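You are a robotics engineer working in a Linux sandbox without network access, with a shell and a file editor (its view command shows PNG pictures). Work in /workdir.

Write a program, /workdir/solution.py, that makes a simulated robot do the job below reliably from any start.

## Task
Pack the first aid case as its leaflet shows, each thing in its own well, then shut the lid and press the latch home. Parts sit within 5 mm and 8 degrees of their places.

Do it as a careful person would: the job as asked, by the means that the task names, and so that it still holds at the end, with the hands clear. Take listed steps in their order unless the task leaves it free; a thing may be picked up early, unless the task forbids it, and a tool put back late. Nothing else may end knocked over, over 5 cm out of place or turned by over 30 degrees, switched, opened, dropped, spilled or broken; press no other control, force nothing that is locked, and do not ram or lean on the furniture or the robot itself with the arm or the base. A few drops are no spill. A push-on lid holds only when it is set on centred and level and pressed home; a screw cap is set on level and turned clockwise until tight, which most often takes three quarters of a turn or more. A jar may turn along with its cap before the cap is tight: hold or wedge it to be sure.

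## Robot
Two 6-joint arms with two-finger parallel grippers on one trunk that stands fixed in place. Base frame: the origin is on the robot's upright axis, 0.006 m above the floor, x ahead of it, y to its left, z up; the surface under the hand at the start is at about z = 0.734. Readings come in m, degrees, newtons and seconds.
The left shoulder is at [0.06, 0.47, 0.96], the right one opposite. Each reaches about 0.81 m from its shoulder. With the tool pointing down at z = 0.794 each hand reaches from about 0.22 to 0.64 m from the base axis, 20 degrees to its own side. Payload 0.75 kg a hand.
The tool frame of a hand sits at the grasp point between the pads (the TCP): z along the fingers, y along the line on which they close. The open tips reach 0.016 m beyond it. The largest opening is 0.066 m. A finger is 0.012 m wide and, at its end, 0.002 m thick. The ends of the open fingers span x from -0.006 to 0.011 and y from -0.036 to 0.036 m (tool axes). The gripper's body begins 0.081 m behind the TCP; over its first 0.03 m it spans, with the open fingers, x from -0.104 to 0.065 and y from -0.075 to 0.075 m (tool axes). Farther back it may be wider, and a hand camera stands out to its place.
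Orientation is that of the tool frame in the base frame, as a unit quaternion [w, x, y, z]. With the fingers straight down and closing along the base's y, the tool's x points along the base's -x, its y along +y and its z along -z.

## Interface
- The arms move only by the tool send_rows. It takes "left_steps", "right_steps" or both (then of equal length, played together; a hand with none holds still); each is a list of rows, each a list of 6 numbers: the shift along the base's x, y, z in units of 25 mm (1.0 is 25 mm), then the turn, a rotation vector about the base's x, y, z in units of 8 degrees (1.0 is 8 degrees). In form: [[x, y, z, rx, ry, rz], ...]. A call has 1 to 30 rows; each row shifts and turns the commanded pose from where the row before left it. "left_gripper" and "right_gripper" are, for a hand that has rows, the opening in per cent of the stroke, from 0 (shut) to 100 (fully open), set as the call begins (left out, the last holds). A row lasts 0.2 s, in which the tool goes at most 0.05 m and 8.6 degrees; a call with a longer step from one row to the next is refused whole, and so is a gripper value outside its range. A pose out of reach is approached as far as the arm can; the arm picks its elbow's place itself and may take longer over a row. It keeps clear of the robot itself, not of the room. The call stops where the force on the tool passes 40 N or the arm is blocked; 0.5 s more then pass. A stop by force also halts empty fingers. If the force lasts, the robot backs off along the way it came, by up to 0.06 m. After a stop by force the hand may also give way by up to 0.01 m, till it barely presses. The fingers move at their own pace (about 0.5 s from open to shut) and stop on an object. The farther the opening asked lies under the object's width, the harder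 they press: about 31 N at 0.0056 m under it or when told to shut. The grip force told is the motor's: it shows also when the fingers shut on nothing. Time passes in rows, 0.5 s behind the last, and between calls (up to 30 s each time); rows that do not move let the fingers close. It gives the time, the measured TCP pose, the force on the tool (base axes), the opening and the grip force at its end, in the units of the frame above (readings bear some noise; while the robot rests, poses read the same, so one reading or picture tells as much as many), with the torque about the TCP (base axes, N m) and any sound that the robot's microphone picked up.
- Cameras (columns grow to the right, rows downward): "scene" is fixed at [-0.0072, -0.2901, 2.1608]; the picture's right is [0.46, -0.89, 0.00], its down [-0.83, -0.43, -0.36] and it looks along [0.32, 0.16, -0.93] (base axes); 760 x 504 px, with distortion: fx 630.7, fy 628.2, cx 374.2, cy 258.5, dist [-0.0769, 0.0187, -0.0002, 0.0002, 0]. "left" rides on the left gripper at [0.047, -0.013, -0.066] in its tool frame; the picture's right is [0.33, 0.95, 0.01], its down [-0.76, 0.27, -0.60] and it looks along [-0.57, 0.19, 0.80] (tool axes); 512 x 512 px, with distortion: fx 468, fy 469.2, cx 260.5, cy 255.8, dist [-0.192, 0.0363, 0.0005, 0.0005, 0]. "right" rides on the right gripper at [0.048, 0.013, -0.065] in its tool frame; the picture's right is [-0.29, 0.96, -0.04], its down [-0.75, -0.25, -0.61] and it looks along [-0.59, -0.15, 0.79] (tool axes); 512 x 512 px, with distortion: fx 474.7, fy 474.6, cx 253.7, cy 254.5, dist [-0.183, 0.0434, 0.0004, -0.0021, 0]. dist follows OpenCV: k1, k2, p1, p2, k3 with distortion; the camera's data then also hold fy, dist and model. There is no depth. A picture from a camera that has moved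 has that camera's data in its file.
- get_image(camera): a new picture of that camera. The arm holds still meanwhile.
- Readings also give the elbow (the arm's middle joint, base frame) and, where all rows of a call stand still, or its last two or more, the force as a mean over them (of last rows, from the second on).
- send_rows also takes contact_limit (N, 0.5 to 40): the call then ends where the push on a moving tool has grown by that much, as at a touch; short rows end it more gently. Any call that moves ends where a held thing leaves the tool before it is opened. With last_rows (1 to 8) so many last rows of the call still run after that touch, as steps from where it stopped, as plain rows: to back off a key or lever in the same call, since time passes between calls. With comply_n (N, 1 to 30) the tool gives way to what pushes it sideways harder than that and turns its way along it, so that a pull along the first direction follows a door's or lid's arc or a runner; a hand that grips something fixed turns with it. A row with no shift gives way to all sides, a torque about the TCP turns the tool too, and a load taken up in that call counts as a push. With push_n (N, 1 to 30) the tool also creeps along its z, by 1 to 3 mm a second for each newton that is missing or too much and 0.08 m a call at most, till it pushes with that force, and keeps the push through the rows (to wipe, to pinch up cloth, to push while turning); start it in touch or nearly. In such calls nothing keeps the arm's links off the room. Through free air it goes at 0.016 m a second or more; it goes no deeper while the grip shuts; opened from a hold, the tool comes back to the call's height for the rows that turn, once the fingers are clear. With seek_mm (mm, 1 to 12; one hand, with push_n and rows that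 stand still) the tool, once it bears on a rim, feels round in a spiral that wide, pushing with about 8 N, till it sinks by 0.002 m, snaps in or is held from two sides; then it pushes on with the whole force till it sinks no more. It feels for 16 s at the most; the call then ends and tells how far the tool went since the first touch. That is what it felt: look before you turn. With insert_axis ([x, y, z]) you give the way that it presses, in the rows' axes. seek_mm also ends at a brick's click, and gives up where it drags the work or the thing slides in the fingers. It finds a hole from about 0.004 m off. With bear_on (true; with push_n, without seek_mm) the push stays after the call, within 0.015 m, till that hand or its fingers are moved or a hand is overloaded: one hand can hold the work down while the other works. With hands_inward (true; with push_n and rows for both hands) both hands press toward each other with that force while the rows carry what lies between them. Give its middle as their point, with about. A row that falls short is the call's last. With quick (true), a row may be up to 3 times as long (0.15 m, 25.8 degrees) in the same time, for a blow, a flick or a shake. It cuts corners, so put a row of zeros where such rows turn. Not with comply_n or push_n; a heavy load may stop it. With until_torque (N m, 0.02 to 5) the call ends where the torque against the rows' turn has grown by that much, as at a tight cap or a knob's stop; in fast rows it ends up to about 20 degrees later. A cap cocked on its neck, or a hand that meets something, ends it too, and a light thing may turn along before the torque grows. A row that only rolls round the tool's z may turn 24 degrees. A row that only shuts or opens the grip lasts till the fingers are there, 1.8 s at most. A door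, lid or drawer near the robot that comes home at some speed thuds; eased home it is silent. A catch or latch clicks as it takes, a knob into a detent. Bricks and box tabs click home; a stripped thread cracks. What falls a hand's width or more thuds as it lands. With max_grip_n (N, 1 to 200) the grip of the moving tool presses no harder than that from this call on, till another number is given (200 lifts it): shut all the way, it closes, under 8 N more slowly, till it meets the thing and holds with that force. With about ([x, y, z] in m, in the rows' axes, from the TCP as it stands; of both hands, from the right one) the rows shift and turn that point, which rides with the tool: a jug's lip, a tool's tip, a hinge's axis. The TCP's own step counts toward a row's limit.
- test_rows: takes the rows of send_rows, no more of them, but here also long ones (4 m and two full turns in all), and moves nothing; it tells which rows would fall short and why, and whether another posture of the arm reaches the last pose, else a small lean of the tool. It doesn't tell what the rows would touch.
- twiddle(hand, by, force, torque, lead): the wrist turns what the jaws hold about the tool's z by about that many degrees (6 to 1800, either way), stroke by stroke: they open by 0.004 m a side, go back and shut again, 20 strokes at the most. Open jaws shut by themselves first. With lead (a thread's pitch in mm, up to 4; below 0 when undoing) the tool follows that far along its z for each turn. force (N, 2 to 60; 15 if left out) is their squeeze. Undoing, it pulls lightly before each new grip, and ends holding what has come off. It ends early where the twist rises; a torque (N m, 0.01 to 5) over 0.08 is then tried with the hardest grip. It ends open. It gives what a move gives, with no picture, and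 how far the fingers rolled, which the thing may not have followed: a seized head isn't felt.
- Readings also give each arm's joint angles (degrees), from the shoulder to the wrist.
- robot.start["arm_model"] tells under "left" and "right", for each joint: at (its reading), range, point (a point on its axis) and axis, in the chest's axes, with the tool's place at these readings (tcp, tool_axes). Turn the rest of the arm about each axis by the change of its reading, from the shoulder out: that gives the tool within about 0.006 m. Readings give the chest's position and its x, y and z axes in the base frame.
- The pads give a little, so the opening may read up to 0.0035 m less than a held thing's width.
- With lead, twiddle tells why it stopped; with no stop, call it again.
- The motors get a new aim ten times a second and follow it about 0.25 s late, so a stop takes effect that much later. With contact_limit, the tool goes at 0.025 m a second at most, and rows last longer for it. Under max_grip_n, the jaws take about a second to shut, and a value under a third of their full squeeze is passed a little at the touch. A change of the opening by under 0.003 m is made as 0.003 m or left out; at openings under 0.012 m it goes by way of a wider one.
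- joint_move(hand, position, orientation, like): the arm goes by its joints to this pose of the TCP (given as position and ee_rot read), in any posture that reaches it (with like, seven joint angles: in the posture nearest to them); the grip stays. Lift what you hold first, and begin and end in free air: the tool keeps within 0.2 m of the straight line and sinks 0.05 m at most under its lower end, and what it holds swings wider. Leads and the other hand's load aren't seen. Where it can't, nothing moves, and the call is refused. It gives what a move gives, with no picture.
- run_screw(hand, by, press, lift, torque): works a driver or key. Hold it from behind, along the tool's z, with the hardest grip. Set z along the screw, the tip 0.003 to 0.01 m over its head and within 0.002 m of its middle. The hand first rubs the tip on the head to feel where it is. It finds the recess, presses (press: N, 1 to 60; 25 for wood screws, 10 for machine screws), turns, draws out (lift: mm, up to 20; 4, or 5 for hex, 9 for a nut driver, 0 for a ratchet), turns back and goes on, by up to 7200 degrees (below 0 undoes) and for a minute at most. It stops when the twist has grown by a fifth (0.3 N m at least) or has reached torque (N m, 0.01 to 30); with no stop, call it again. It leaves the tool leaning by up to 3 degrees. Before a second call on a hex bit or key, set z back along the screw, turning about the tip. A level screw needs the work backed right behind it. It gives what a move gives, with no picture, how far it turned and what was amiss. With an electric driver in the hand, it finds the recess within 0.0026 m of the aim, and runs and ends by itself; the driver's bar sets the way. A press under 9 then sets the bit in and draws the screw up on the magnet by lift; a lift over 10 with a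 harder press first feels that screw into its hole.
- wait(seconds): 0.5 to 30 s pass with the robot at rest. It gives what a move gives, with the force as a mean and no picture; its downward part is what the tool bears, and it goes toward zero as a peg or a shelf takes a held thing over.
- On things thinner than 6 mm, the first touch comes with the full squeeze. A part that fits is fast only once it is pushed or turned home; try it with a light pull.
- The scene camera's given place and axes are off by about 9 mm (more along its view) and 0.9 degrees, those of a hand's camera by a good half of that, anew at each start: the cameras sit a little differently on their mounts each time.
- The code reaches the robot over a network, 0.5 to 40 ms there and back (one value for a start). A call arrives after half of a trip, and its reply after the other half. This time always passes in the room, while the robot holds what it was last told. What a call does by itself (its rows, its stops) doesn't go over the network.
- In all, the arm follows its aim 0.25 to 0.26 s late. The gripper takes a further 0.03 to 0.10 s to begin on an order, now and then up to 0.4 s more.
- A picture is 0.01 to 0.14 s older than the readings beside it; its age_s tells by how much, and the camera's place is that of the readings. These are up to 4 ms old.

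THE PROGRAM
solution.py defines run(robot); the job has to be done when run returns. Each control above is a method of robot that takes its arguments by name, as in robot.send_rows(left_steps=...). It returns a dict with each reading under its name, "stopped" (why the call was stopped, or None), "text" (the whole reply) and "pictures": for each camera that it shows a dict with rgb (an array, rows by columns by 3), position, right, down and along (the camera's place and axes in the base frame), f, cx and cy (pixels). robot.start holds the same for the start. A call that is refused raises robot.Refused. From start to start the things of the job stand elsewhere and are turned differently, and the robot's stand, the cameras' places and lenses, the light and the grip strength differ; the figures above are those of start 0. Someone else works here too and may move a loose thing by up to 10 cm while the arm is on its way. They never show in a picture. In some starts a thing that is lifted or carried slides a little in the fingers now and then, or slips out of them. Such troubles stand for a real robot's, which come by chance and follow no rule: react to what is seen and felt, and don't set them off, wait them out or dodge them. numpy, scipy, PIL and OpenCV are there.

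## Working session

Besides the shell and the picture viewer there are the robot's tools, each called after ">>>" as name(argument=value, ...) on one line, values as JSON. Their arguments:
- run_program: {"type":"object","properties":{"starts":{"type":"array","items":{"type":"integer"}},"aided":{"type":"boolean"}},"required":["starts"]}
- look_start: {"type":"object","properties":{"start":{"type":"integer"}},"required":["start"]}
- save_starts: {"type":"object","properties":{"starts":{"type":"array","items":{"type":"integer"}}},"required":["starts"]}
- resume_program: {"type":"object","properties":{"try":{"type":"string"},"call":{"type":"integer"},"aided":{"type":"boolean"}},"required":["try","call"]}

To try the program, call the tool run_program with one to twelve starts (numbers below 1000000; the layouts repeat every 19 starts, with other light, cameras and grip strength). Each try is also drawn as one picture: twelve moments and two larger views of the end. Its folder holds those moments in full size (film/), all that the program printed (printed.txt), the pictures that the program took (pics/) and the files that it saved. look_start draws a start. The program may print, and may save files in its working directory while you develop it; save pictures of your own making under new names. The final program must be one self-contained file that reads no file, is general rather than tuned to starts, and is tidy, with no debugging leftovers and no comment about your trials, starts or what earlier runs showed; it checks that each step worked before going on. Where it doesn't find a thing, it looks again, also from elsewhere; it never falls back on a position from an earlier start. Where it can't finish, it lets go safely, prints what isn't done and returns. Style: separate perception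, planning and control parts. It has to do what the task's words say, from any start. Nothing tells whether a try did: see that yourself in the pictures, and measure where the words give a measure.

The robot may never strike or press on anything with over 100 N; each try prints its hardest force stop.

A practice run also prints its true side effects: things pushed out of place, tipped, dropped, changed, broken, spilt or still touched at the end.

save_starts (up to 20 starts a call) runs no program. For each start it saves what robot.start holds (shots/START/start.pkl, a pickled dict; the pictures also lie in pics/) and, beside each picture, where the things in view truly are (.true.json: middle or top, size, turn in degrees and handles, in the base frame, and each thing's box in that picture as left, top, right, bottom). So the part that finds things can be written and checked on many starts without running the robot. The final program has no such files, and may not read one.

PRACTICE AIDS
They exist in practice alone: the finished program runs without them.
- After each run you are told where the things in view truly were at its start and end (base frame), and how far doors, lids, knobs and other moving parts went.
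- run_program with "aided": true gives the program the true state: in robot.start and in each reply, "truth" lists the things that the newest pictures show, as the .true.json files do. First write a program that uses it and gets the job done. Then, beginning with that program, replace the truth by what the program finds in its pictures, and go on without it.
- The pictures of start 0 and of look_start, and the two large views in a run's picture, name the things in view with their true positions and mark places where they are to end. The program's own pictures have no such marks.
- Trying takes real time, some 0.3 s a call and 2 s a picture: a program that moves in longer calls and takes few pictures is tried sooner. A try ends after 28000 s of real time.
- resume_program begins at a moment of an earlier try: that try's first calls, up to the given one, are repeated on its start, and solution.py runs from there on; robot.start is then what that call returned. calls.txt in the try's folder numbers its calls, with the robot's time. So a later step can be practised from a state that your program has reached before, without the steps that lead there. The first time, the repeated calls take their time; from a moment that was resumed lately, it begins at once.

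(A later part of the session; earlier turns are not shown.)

```bash
cd /workdir && cat src/70_job.py
```

```text
PARKED = np.array([14, -20, 85, 0, 110, 0]) * DEG
ON_TABLE, TUMBLED = doubt(4, 4, 0.4, 0.3, 0.3, 6), doubt(5, 5, 5, 10, 10, 10)
IN_GRIP, CANTED, SLIPPED = doubt(1.5, 0.6, 1.5, 2, 3, 2), doubt(2, 1, 2, 3, 5, 3), doubt(5, 0.5, 5, 1.5, 8, 1.5)


class Hands:
    """Moves the two arms about and looks at things with them."""

    def __init__(self, robot, world, motion, eyes):
        self.world, self.motion, self.eyes = world, motion, eyes
        self.arms = {}
        for hand in HANDS:
            self.arms[hand] = Arm(robot, world, hand, self.arms)

    def grip(self, hand, opening, squeeze=None):
        return self.arms[hand].grip(opening, squeeze)

    def slide(self, hand, tool, pace=0.02, **options):
        self.arms[hand].follow([self.motion.line(hand, self.world.tool(hand), tool)], pace, **options)

    def settle(self, hand, tool, within):
        """Go to a pose and correct what the joints' friction leaves over."""
        for attempt in range(4):
            miss = self.world.tool(hand)[:3, 3] - tool[:3, 3]
            if np.linalg.norm(miss * [1, 1, 0.4]) < within:
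                break
            if attempt and np.linalg.norm(miss) > 8 * MM:
                raise Setback("something is in the hand's way")
            self.slide(hand, tool, 0.01, learning=0.6)

    def go(self, hand, q):
        route = self.motion.route(hand, q)
        if route is None:
            raise Setback("no free way for the arm")
        self.arms[hand].follow([via[None] for via in route])

    def way_out(self, hand, tool, without=(), least=0.03, grazes=(1,)):
        body, obstacles = Body.now(self.world, hand), Obstacles.around(self.world, without)
        for graze in grazes:
            if (pose := self.motion.way_out(body, obstacles, tool, least, graze * MM)) is not None:
                return pose
        raise Setback("no room for the hand")

    def back_off(self, hand, tool, without=()):
        return shift(*self.motion.back_off(Body.now(self.world, hand), Obstacles.around(self.world, without), tool))

    def withdraw(self, hand, without=()):
        self.slide(hand, self.way_out(hand, self.world.tool(hand), without, 0.02, (1, 3, 8, 20, 100)), 0.012)

    def park(self, hand):
        if travel(self.world.joints(hand), PARKED * MIRROR[hand]) > 0.05:
            self.go(hand, PARKED * MIRROR[hand])

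    def rise(self, hand, height=0.16):
        """Go straight up as far as there is room, to pass over whatever may stand near, and park."""
        world = self.world
        tools = shift(z=np.arange(0, world.table + height - world.tool(hand)[2, 3], 0.01)) @ world.tool(hand)
        q = solve_joints(hand, tools)
        gap = Obstacles.around(world, arm=other_hand(hand)).clearance(Body.now(world, hand), q)
        clear = (gap >= np.minimum(gap[:1], 0.01)) & np.isfinite(self.motion.strain(hand, q)) & (travel(q, q[:1]) < 0.35)
        if clear[:3].sum() == 3:
            self.slide(hand, tools[np.logical_and.accumulate(clear)][-1])
        self.park(hand)

    def look_at(self, hand, points, distance, least=0.0, **preferences):
        """A view of the points from a good place, or None if the hand can get to none."""
        if not self.world.load(hand) and self.world.stances[hand].opening < STROKE - 4 * MM:
            self.grip(hand, STROKE)
        for q, share in self.motion.viewpoints(hand, points, distance, **preferences)[:5]:
            if share > least and self.motion.route(hand, q):
                self.go(hand, q)
                return self.eyes.take(hand)
        return None

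    def look_with_either(self, hand, points, distance, **preferences):
        """A view by this hand or, failing that, by the other."""
        for seer in (hand, other_hand(hand)):
            self.park(other_hand(seer))
            if view := self.look_at(seer, points, distance, **preferences):
                return view
        return None


class Survey:
    """Finds out where everything is, and how the arms err."""

    def __init__(self, world, hands, eyes, finder):
        self.world, self.hands, self.eyes, self.finder = world, hands, eyes, finder

    def take_stock(self):
        """Find whatever has not been found yet or has gone astray."""
        world = self.world
        views = [] if world.leaflet else self.begin()
        for thing in [thing for thing in world.things if thing.astray]:
            for hand in HANDS:
                self.hands.rise(hand)
            (self.find_case_again if thing.kind is CASE else self.find_again)(thing)
        self.search(views)
        world.unknown = 0.0

    def begin(self):
        """Find the case, the table and the leaflet; gives the views taken on the way."""
        world, views = self.world, []
        world.things = []
        for hand in HANDS:
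            self.hands.rise(hand, 0.42)
        area = np.mgrid[0.27:0.8:0.035, -0.78:0.6:0.035, 0:1].reshape(3, -1).T + (world.table + 0.015) * Z
        for y, hand in itertools.product((0, -0.2, 0.2, -0.4, 0.4), HANDS):
            self.hands.park(other_hand(hand))
            patch = area[np.linalg.norm(area[:, :2] - area[:, :2].mean(0) - (0, y), axis=1) < 0.25]
            if view := self.hands.look_at(hand, patch, 0.45, effort=0.05):
                views.append(view)
                if self.finder.things([CASE], [view], doubt(10, 10, 0.3, 0.1, 0.1, 5)):
                    break
        else:
            raise Setback("the case is nowhere to be seen", 10)
        world.loosen(world.first(CASE), doubt(40, 40, 0, 0, 0, 6))
        self.eyes.confirm(view, world.first(CASE))
        for hand in (view.hand, other_hand(view.hand)):
            views += self.calibrate(hand)
        list(self.sweep(area, views, 0.45, 8))
        self.finder.desk(views)
        self.finder.leaflet(views)
        world.unknown = 0.125
        return views

    def calibrate(self, hand):
        """Look at the case with the wrist turned in many ways."""
        case, views, good = self.world.first(CASE), [], 0
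        for roll in (0, 70, 140, -70, -140, -30, 30, 100, -100):
            near = np.array([45, 0, 70, 0, 90, roll]) * DEG * MIRROR[hand]
            view = self.hands.look_at(hand, self.world.points(case), 0.38, near=near, effort=1.0)
            if view:
                views.append(view)
                good += bool(self.eyes.confirm(view, case))
            if good == 5:
                break
        self.hands.park(hand)
        return views

    def sweep(self, area, views, distance, most):
        """Adds views, and yields them, till nearly all free points of the area are seen twice."""
        world = self.world
        if world.first(CASE):
            local = carry(scaled(inverse(world.within(CASE, np.eye(4))), 1), area)
            area = area[(block_distance(local - CASE_BULK.middle, CASE_BULK.blocks[0, 3:]) > 0.01) | (local[:, 2] > 0.04)]
        seen = sum((self.eyes.in_sight(view, area) for view in views), np.zeros(len(area)))
        for _ in range(most):
            wanted = np.vstack([area[seen < 2], area[seen < 1]])
            if len(wanted) < 0.03 * len(area) + 1:
                break
            left = wanted[:, 1] > -0.03
            hand = HANDS[int(left.mean() < 0.5)]
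            self.hands.park(other_hand(hand))
            view = self.hands.look_at(hand, wanted[left == (hand == "left")], distance, effort=0.05)
            if view:
                views.append(view)
                seen += self.eyes.in_sight(view, area)
                yield view

    def search(self, views):
        """Find all that is missing on the table, and make sure of each thing by a closer look."""
        world = self.world
        area = carry(shift(z=world.table + 0.015) @ world.desk, np.mgrid[-0.33:0.25:0.03, -0.58:0.59:0.03, 0:1].reshape(3, -1).T)
        behind = carry(inverse(world.leaflet[1]), area)
        area = area[(behind[:, 2] > 0) | (np.abs(behind[:, 1]) > world.leaflet[0].half[1])]
        for distance in (0.4, 0.33, 0.28, 0.28):
            self.make_sure(self.finder.things(world.missing(), views, ON_TABLE))
            if world.missing() and distance < 0.3:
                self.find_fallen(world.pose(world.first(CASE))[:3, 3])
            if not world.missing():
                return
            views = list(self.sweep(area, [], distance, 10))
        raise Setback("not found: " + ", ".join(kind.name for kind in world.missing()), 10)

    def look_around(self, points, distance):
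        """Yields views of the points from four different sides."""
        places = []
        for hand in sorted(2 * HANDS):
            self.hands.park(other_hand(hand))
            if view := self.hands.look_at(hand, points, distance, unlike=places):
                places.append(self.world.camera(view)[:3, 3])
                yield view

    def find_case_again(self, case):
        self.world.unknown = 0.3
        if not any(map(self.finder.moved_case, self.look_around(self.world.points(case), 0.45))):
            raise Setback("the case is nowhere to be seen", 10)
        case.astray, self.world.unknown = False, 0.125

    def find_again(self, thing):
        """Look for a thing around where it was; if that fails, it counts as missing."""
        world, kind = self.world, thing.kind
        place, contents = world.pose(thing)[:3, 3] * [1, 1, 0], world.contents(thing)
        world.things = [other for other in world.things if other is not thing and other not in contents]
        around = np.mgrid[-0.12:0.13:0.03, -0.12:0.13:0.03, 0:1].reshape(3, -1).T
        around = around[np.linalg.norm(around, axis=1) < 0.135] + place + (world.table + 0.015) * Z
        world.unknown = 0.125
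        self.make_sure(self.finder.things([kind], list(self.sweep(around, [], 0.32, 4)), ON_TABLE))
        if kind in world.missing():
            self.find_fallen(place)
        for other in contents:
            other.holder = world.first(kind) if other.holder is thing else other.holder
        world.things += contents * bool(world.first(kind))

    def find_fallen(self, place):
        """Look near a place for missing things that lie in or on others."""
        world, case = self.world, self.world.first(CASE)
        points = np.mgrid[-0.09:0.1:0.03, -0.09:0.1:0.03, 0:1].reshape(3, -1).T + (*place[:2], world.table + 0.08)
        views = []
        for view in self.look_around(points, 0.28):
            self.eyes.confirm(view, case)
            views.append(view)
        self.make_sure(self.finder.things(world.missing(), views, TUMBLED, place))
        for thing, seat in itertools.product(world.things, SEATS):
            if seat.kind is thing.kind and not thing.seat and seat.takes(world.pose(thing), world.seat_pose(seat)):
                world.put(thing, world.pose(thing), doubt(*seat.play), world.first(seat.holder))
                thing.seat = seat

    def make_sure(self, things):
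        world, waiting = self.world, sorted(things, key=lambda thing: self.world.pose(thing)[1, 3])
        doubted = []
        while waiting:
            first = waiting[0]
            place = world.pose(first)[:3, 3]
            group = [thing for thing in waiting
                     if np.linalg.norm(world.pose(thing)[:3, 3] - place) < 0.15 and first not in doubted]
            hand = HANDS[int(place[1] < 0)]
            self.hands.park(other_hand(hand))
            view = self.hands.look_at(hand, np.vstack([world.points(thing, most=20) for thing in group + [first]]), 0.26)
            if view:
                self.eyes.confirm(view, world.first(CASE))
                waiting = [thing for thing in waiting if not self.eyes.certain(view, thing)]
            if first in waiting and first in doubted:
                waiting.remove(first)
                world.things.remove(first)
            doubted.append(first)


class Packer:
    """Carries out single moves of things."""

    def __init__(self, world, hands, eyes, planner):
        self.world, self.hands, self.eyes, self.planner = world, hands, eyes, planner
        self.widths = dict.fromkeys(HANDS, 0.0)  # of what each hand gripped last

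    def review(self, view, thing):
        """Check the case and the loose things in a view; tells whether `thing` is where it should be."""
        world = self.world
        others = [other for other in world.things if other is not thing and (other.holder is None or other.kind is TRAY)]
        for other in others:
            self.eyes.confirm(view, other)
        return self.eyes.confirm(view, thing)

    def straddle(self, move, within=1.3 * MM):
        """Bring the open jaws around a thing, looking at it from afar and once more from close by."""
        world, hands, hand, thing = self.world, self.hands, move.hand, move.thing
        hands.park(other_hand(hand))
        planned = world.pose(thing)
        world.loosen(thing, doubt(2, 2, 0, 0, 0, 2))
        view = hands.look_at(hand, world.points(thing), 0.13 + 1.5 * thing.kind.shape.reach,
                             near=solve_joints(hand, planned @ move.grip), effort=1.0, slant=(0, 60))
        if view and self.review(view, thing) is False:
            raise lost(thing)
        obstacles = Obstacles.around(world, [thing, *move.nudged] if move.width > 0.01 else [])
        plays = np.array([12] if move.nudged else [24, 18, 12]) * MM
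        plays = plays if np.allclose(move.grip, move.held) else np.array([STROKE])
        hands.grip(hand, hands.motion.opening(hand, obstacles, world.pose(thing) @ move.grip, move.width + plays))
        back = hands.back_off(hand, world.pose(thing) @ move.grip, move.nudged)
        hands.go(hand, solve_joints(hand, hands.way_out(hand, back @ world.pose(thing) @ move.grip, move.nudged, 0.02)))
        hands.slide(hand, back @ world.pose(thing) @ move.grip, 0.012, learning=0.7)
        if self.review(self.eyes.take(hand), thing) is False:
            raise lost(thing)
        tool = world.pose(thing) @ move.grip
        tips = [carry(tool, finger_points(side, world.stances[hand].opening, [16])) for side in (-1, 1)]
        hands.settle(hand, shift(z=max(world.table + 3 * MM - np.array(tips)[..., 2].min(), 0)) @ tool, within)
        self.widths[hand] = move.width

    def seize(self, move, squeeze):
        self.straddle(move)
        kind = move.thing.kind
        width = self.hands.grip(move.hand, move.width - kind.pinch, squeeze)
        self.widths[move.hand] = max(width, move.width)
        if not max(move.width - (27 if kind.soft else 20) * MM, MM) < width < move.width + 8 * MM:
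            raise Setback(f"the grip on the {kind.name} failed")

    def centre(self, move, thing):
        """Pinch a thing lightly in its well and shift it to the middle."""
        hands, hand = self.hands, move.hand
        self.straddle(move, 0.6 * MM)
        middle = self.world.pose(thing.holder) @ move.held
        hands.grip(hand, move.width - 4 * MM, thing.kind.squeeze)
        try:
            hands.settle(hand, middle, 0.9 * MM)
        finally:
            hands.grip(hand, move.width)  # any wider, and the fingers could wedge in the well
            hands.slide(hand, shift(z=8 * MM) @ middle, 0.006, learning=0.0)
        hands.grip(hand, STROKE)
        hands.withdraw(hand)
        self.world.put(thing, self.world.seat_pose(move.goal), doubt(*move.goal.play), thing.holder)
        self.verify(move)

    def pick(self, move):
        world, hand, thing = self.world, move.hand, move.thing
        self.seize(move, thing.kind.squeeze)
        slip = to_step(inverse(world.tool(hand)) @ world.pose(thing) @ move.held) * [1, 0, 1, 0, 1, 0]
        world.put(thing, world.tool(hand) @ to_pose(slip) @ inverse(move.held), IN_GRIP * (1 + thing.kind.soft), hand)
        thing.seat = None

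    def slide_case(self, move):
        world, hands, hand, case = self.world, self.hands, move.hand, move.thing
        self.seize(move, 15.0 if move.width > WEDGED else CASE.squeeze)  # a hard grip aslant would tip it
        grip, before = inverse(world.pose(case)) @ world.tool(hand), world.pose(case)
        try:
            hands.slide(hand, shift(z=-MM) @ move.goal @ shift(z=(before - move.goal)[2, 3]) @ grip, 0.008, learning=0.0)
        finally:
            hands.grip(hand, move.width + PICK_PLAY)
            step = to_step(inverse(before) @ world.tool(hand) @ inverse(grip)) * [1, 1, 0, 0, 0, 1]
            world.put(case, before @ to_pose(step), doubt(7, 7, 0.3, 0.1, 0.1, 7))
        hands.slide(hand, hands.back_off(hand, world.tool(hand)) @ world.tool(hand), 0.012)
        hands.withdraw(hand)

    def canted(self, view, thing):
        """Whether a view suggests that a held thing has turned in the jaws; if so, its pose is doubted."""
        suspect = not thing.kind.soft and self.eyes.has_moved(view, thing, CANTED)
        self.world.loosen(thing, suspect * CANTED)
        return suspect

    def inspect_load(self, hand):
        """Measure with the hand's own camera how the held thing sits in the fingers."""
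        world, arm, thing = self.world, self.hands.arms[hand], self.world.load(hand)
        view = self.eyes.take(hand)
        world.loosen(thing, doubt(0.7, 0.2, 0.7, 0.4, 1.5, 0.4))
        canted = self.canted(view, thing)
        if seen := self.review(view, thing):
            world.loosen(thing, (canted or thing.kind is TRAY) * CANTED / 2)
        else:
            world.loosen(thing, SLIPPED)
            if seen := self.eyes.confirm(view, thing):
                world.loosen(thing, SLIPPED)
        if not seen and thing.kind.dented:  # pinched too lightly for the jaws to tell whether it is still there
            arm.grip(0.0, thing.kind.squeeze)
            if arm.holds():
                world.squeezed.add(thing.kind)
        if not arm.holds() or not (seen or arm.presses()):
            world.put(thing, world.pose(thing), ON_TABLE)
            raise lost(thing)

    def witness(self, hand, seat, enough):
        """Let the other hand look at the held thing from the side, till its foot's place is known well enough."""
        world, thing, holder = self.world, self.world.load(hand), self.world.first(seat.holder)
        foot = np.r_[inverse(world.pose(thing))[:3, 2] * -seat.kind.rests[seat.rest][2, 3], 1]
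        world.loosen(thing, thing.kind.soft * doubt(1, 1, 1, 2, 2, 1))
        for _ in range(1 + 2 * thing.kind.soft):
            spread = world.uncertainty(
                lambda state: (inverse(world.pose(holder, state)) @ world.pose(thing, state) @ foot)[:, :2])
            sizes, axes = np.linalg.eigh(spread)
            if np.sqrt(sizes[1]) < enough:
                break
            points = np.vstack([world.points(thing, most=50), world.points(world.first(CASE), most=15)])
            arc = np.arange(0, 181, 30)[:, None] * DEG
            blind = points.mean(0) + np.cos(arc) * (world.pose(holder)[:3, :2] @ axes[:, 1]) + np.sin(arc) * Z
            view = self.hands.look_at(other_hand(hand), points, 0.22, 0.1, slant=(25, 80), rises=(-0.05, 0.0, 0.05),
                                      effort=0.05, unlike=blind)
            if view:
                self.canted(view, thing)
                if self.review(view, thing) is False:
                    world.loosen(thing, 2 * IN_GRIP)
                    self.eyes.confirm(view, thing)

    def measure_load(self, hand, seat, enough):
        """Tells how far the held thing turns out to have shifted in the fingers."""
        thing = self.world.load(hand)
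        before = self.world.in_hand(thing)
        self.inspect_load(hand)
        if seat:
            self.witness(hand, seat, enough)
        return offset(thing.kind, before, self.world.in_hand(thing))

    def place(self, move):
        world, hands, hand, thing, goal = self.world, self.hands, move.hand, move.thing, move.goal
        seat = goal if isinstance(goal, Seat) else None

        def holder():
            return world.holder_pose(seat) if seat else shift(z=world.table)

        def aim(lift):
            return shift(z=lift) @ holder() @ target @ inverse(world.in_hand(thing))

        hands.withdraw(hand, move.nudged)
        self.inspect_load(hand)
        for attempt in range(5):
            pose = self.planner.placing(thing, move.width, goal)
            if pose is None:
                raise Setback(f"the {thing.kind.name} sits badly in the fingers")
            target, lift = inverse(holder()) @ pose, 0.012
            if seat:
                bottom = world.points(thing, world.seat_pose(seat))[:, 2].min()
                lift = max(bottom + seat.depth * MM * world.scale - world.points(thing, pose)[:, 2].min() + 0.006, 0.0)
            hands.park(other_hand(hand))
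            hands.go(hand, solve_joints(hand, hands.way_out(hand, aim(lift), least=0.02)))
            if self.measure_load(hand, seat, 2.5 * MM) > 3 * MM and attempt < 2:
                continue
            hands.park(other_hand(hand))
            entry = world.tool(hand)[:3, 3] - aim(lift)[:3, 3]
            for part in (0.8, 0.3, 0.0)[int(np.linalg.norm(entry) < 0.05):]:
                hands.slide(hand, shift(*part * entry * [part, part, 1]) @ aim(lift), 0.012, learning=0.7)
            if seat:
                self.measure_load(hand, seat, (0.45 + 0.2 * seat.play[0]) * MM)
            if hands.motion.reaches(hand, np.array([aim(lift), aim(0.0)])):
                hands.settle(hand, aim(lift), (0.8 if seat else 5) * MM)
                if self.lower(hand, aim, lift, holder()[:3, 0] * (seat.sidestep * MM if seat else 0)):
                    break
                hands.slide(hand, aim(lift), 0.01)
            hands.park(other_hand(hand))
            hands.withdraw(hand)
        else:
            raise Setback(f"the {thing.kind.name} won't go in")
        self.let_go(move, seat)

    def lower(self, hand, aim, lift, sidestep):
        """Lower the held thing by stages; tells whether it went all the way."""
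        height = (lift - 0.02 + 2 * np.linalg.norm(sidestep)) * (lift > 0.028)
        self.hands.slide(hand, aim(height), 0.006, learning=0.0)
        self.inspect_load(hand)
        if self.world.tool(hand)[2, 3] - aim(height)[2, 3] > max(0.4 * (lift - height), 5 * MM):
            return False
        if sidestep.any():
            self.hands.slide(hand, shift(*sidestep) @ aim(height), 0.006, learning=0.0)
        if height:
            self.hands.slide(hand, shift(*sidestep / 2) @ aim(0.0), 0.008, learning=0.0)
        return not height or self.world.tool(hand)[2, 3] - aim(0.0)[2, 3] < 7 * MM

    def let_go(self, move, seat):
        world, hands, hand, thing = self.world, self.hands, move.hand, move.thing
        pose = world.pose(thing)
        obstacles, openings = Obstacles.around(world), move.width + thing.kind.release + np.array([11, 7, 3, 0]) * MM
        opening = hands.grip(hand, hands.motion.opening(hand, obstacles, world.tool(hand), openings))
        ideal = (world.seat_pose(seat) if seat else move.goal) @ thing.kind.symmetry
        ideal = ideal[np.argmin(np.linalg.norm(ideal - pose, axis=(1, 2)))]
        world.put(thing, ideal, doubt(2.5, 2.5, 2.5, 3, 3, 3) if seat else ON_TABLE, seat and world.first(seat.holder))
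        if opening < move.width + 3 * MM:
            hands.slide(hand, shift(z=0.01) @ world.tool(hand), 0.006, learning=0.0)
            hands.grip(hand, hands.motion.opening(hand, obstacles, world.tool(hand), openings + 4 * MM))
        hands.park(other_hand(hand))
        hands.slide(hand, hands.back_off(hand, world.tool(hand)) @ world.tool(hand), 0.012)
        hands.withdraw(hand)

    def verify(self, move):
        thing = move.thing
        for _ in range(2):
            view = self.hands.look_with_either(move.hand, self.world.points(thing), 0.15 + 1.5 * thing.kind.shape.reach)
            if view and self.review(view, thing):
                return
        raise lost(thing)

    def verify_seat(self, hand, thing, seat):
        """Weigh, in one view or more, whether the thing sits in its seat or askew."""
        world, views = self.world, []
        ideal, thing.seat = scaled(seat.pose, world.scale), None
        for _ in range(3):
            view = self.hands.look_with_either(hand, world.points(thing), 0.14 + 1.5 * thing.kind.shape.reach, slant=(10, 45),
                                               unlike=[world.camera(view)[:3, 3] for view in views])
            if not view:
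                break
            views.append(view)
            related = self.review(view, thing.holder) or len(views) > 1
            seated, _ = self.eyes.suppose(views, thing, ideal, doubt(*seat.play))
            free, pose = self.eyes.suppose(views, thing, ideal, doubt(4, 4, 5, 5, 5, 5))
            close = seat.takes(pose, ideal)
            if related and seated > max(seat.proof, free * (0.8 if close or len(views) > 1 else 1)):
                world.put(thing, world.seat_pose(seat), doubt(*seat.play), thing.holder)
                self.eyes.confirm(view, thing)
                thing.seat = seat
                return
        if not views or free < (seat.proof - 0.02 if close else 0.35):
            raise lost(thing)
        world.put(thing, world.holder_pose(seat) @ pose, doubt(1, 1, 1, 1, 1, 1), thing.holder)
        if not close:
            raise Setback(f"the {thing.kind.name} sits askew")
        thing.seat = seat

    def free(self, hand):
        """After a setback: put down what the hand holds, and bring it out into the open."""
        world, hands, thing = self.world, self.hands, self.world.load(hand)
        width = self.widths[hand]
        if thing:
            self.inspect_load(hand)
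            for rests in (thing.kind.rests[:1], thing.kind.rests):
                spots = self.planner.spots(thing, Obstacles.around(world), rests)
                goal = self.planner.placing(thing, width, spots) if len(spots) else None
                if goal is not None:
                    move = Move(thing, hand, None, None, width, goal, 0.0)
                    self.place(move)
                    return self.verify(move)
            raise Setback(f"there is no place to put the {thing.kind.name} down")
        astray = [thing for thing in world.things if thing.astray and thing.kind is not CASE]
        obstacles = Obstacles.around(world, astray)
        if hands.arms[hand].gripped is not None:
            hands.grip(hand, hands.motion.opening(hand, obstacles, world.tool(hand), width + np.array([16, 12, 8]) * MM))
        if obstacles.clearance(Body.now(world, hand), world.joints(hand)[None])[0] < 0.015:
            hands.withdraw(hand, astray)

    def abandon(self, hand):
        """The last resort: lower the held thing till it touches something, and let go of it there."""
        world, hands, thing, above = self.world, self.hands, self.world.load(hand), self.world.tool(hand)
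        with suppress(Setback):
            hands.slide(hand, shift(z=world.table - world.points(thing)[:, 2].min()) @ above,
                        0.005, learning=0.0, contact_limit=20)
        hands.grip(hand, self.widths[hand] + 16 * MM)
        world.put(thing, world.pose(thing), TUMBLED)
        hands.slide(hand, above)

    def carry_out(self, move):
        if move.thing.kind is CASE:
            self.slide_case(move)
        else:
            self.pick(move)
            self.place(move)
        if isinstance(move.goal, Seat):
            self.verify_seat(move.hand, move.thing, move.goal)
        else:
            self.verify(move)
```

```bash
cd /workdir && cat src/90_run.py; cat dev/t_print.py dev/t_stuck.py dev/t_find.py
```

```text
PATIENCE, MOST_MOVES = 25, 70  # how many setbacks the job puts up with, and how many moves of things


class Job:
    def __init__(self, robot):
        self.world = world = World(robot.start)
        eyes, motion = Eyes(robot, world), MotionPlanner(world)
        finder, closing = Finder(world, eyes), ClosingPlanner(world, motion)
        self.planner = PackingPlanner(world, motion)
        self.case_planner = CasePlanner(world, self.planner, closing)
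        self.hands = Hands(robot, world, motion, eyes)
        self.survey = Survey(world, self.hands, eyes, finder)
        self.packer = Packer(world, self.hands, eyes, self.planner)
        self.closer = Closer(world, self.hands, eyes, finder, closing)
        self.arrangements = 2  # how often the case may still be slid before the packing begins
        self.moves_made, self.centred, self.closed = 0, False, False
        self.troubles = (Setback, robot.Refused, ArithmeticError, LookupError, ValueError)

    def carry_out(self, moves):
        for move in moves:
            if self.moves_made == MOST_MOVES:
                raise Setback("the work gets no further", PATIENCE)
            self.moves_made += 1
            self.packer.carry_out(move)

    def make_room(self, urgent):
        moves = self.case_planner.moves(urgent)
        if not moves:
            raise Setback("no hand can get at the next piece of work", 4)
        self.carry_out(moves)

    def work(self):
        """Put right what a setback has left, and do the rest of the job."""
        for hand in HANDS:
            self.packer.free(hand)
        self.survey.take_stock()
        while self.arrangements:
            moves = self.case_planner.moves()
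            self.carry_out(moves)
            self.arrangements = (self.arrangements - 1) * bool(moves)
        while not all(self.world.filled(seat) for seat in SEATS):
            if move := self.planner.packing_move() or self.planner.freeing_move():
                self.carry_out([move])
            else:
                self.make_room(self.planner.pairs())
        if not self.centred:
            self.centred = True
            for thing in self.world.contents(self.world.first(CASE)):
                if move := self.planner.centring_move(thing):
                    self.packer.centre(move, thing)
        while not self.closed:
            self.closed = self.closer.close()
            if not self.closed:
                self.make_room([LID])
        for hand in HANDS:
            self.hands.park(hand)

    def give_up(self):
        """Put down what the hands hold, clear them and tell what is left."""
        for attempt, hand in itertools.product(range(4), HANDS):
            with suppress(*self.troubles):
                if attempt > 1 and self.world.load(hand):
                    self.packer.abandon(hand)
                self.packer.free(hand)
                self.hands.park(hand)
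        left = [f"packing the {seat.kind.name}" for seat in SEATS if not self.world.filled(seat)]
        left += ["shutting the lid"] * bool(self.world.lid > 4 * DEG) + ["pressing the latch home"] * (not self.closed)
        print(f"Not done: {', '.join(left) or 'parking the hands'}.")


def run(robot):
    job, patience = Job(robot), PATIENCE
    while patience > 0:
        try:
            job.work()
            print("The case is packed, shut and latched.")
            return
        except job.troubles as trouble:
            patience -= trouble.gravity if isinstance(trouble, Setback) else 4
            print(f"Setback: {trouble}.")
    job.give_up()
exec(open('/workdir/dev/lib.py').read())
R=[]
for d in sys.argv[1:]:
    for n,w,v,o in views_of(d):
        if n>440: break
        E=Eyes(None,w)
        for t in w.things:
            if not t.kind.prints or t.holder is not None or t.astray: continue
            m=E.examine(v,t)
            if not m or m.score<.3 or m.share<.5: continue
            s=np.array([E.legibility(v,t,m.pose@T) for T in t.kind.lookalikes]); R.append((short(t.kind),s[0]-s[1:].max(),np.linalg.norm(m.pose[:3,3])))
            if s[0]-s[1:].max()<-.05: print(d,n,short(t.kind),s.round(2),w.pose(t)[2,:3].round(1),round(R[-1][2],2))
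for k in('white','purpl','yello'):
    a=np.array([r[1] for r in R if r[0]==k and r[2]<.38]); print(k,len(a),np.percentile(a,[0,5,25,50,75]).round(2))
exec(open('/workdir/dev/lib.py').read())
def why(job,t,seat):
    w,P=job.world,job.planner; print(short(t.kind),mm(w.pose(t)[:3,3]-[0,0,w.table]),w.pose(t)[2,:3].round(2),'up',w.pose(t)[:3,2].round(2))
    gaps={o:np.linalg.norm(w.points(t)[:,None]-w.points(o),axis=-1).min() for o in w.loose() if o is not t}; near=sorted(gaps,key=gaps.get)[:3]; print([(short(o.kind),round(gaps[o]*1e3)) for o in near])
    for c in range(4):
        O=P.options(t.kind,Obstacles.around(w,[t]+near[:c]),[w.pose(t)]); k=O.cheapest(); print(' pick without',c,len(O.cost),None if k is None else (O.cost[k].round(1),O.hand[k],st6(inverse(w.pose(t))@O.tool[k])))
    O=P.options(t.kind,Obstacles.around(w,[t]),*P.releases(seat)); n=len(O.cost); O.check(O.cost,10**6); ok=np.isfinite(O.cost); k=O.cheapest()
    print(' seat',n,ok.sum(),None if k is None else (O.cost[k].round(1),O.hand[k]),'tilts',np.unique((np.arccos(-O.tool[ok,2,2])/DEG/5).round()*5))
job=load_job('060_start3816',260); w=job.world; why(job,w.first(PURPLE_CARTON),STEPS[0][1])
job=load_job('060_start3815',359); w=job.world; (seat,(t,)),=job.planner.pairs().items(); why(job,t,seat); print(seat.foot,st6(w.pose(w.first(CASE))))
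exec(open('/workdir/dev/lib.py').read())
def survey_of(d):
    V=[]
    for n,w,v,o in views_of(d):
        if w.leaflet: break
        v.picture._smooth=None; V.append(v)
    g={v.hand:v.picture.gain for v in V}
    for v in V: v.picture.gain=g[v.hand]
    s=int(d.split('start')[1]); true=[(KINDS[t['name']],item_pose(t,s)) for t in truths(s) if t['name'] in KINDS]
    c=[p for k,p in true if k is CASE][0]; A=shift(*(w.pose(w.first(CASE))-c)[:3,3]); true=[(k,A@p) for k,p in true]
    w.things=w.all(CASE); return w,V,true
@hook(Finder,'_try')
def _(old,s,kind,*a):
    r=old(s,kind,*a); s.trials=getattr(s,'trials',[])+[(*r,kind)]; return r
if __name__=='__main__':
  for d in sys.argv[1:]:
    d=d.split('/')[-1]; w,V,true=survey_of(d); F=Finder(w,Eyes(None,w)); t0=time.time()
    found=F.things([s.kind for s in SEATS],V,ON_TABLE)
    off=lambda kk,q:min([offset(kk,p,q) for k,p in true if k is kk],default=0)
    print(d,len(V),'found',len(found),round(time.time()-t0),'wrong',[short(t.kind) for t in found if off(t.kind,w.pose(t))>.022],end=' ')
    good=[(short(k),round(max([m for m,q,kk in F.trials if kk is k and offset(k,p,q)<.022],default=-.01)*100)) for k,p in true if k is not CASE]
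    bad=sorted([(round(m*100),short(kk)) for m,q,kk in F.trials if off(kk,q)>.022])[::-1][:3]
    print(*[f'{a}:{b}' for a,b in sorted(good,key=lambda g:g[1])[:3]],'| bad',*[f'{b}:{a}' for a,b in bad],flush=True)
```

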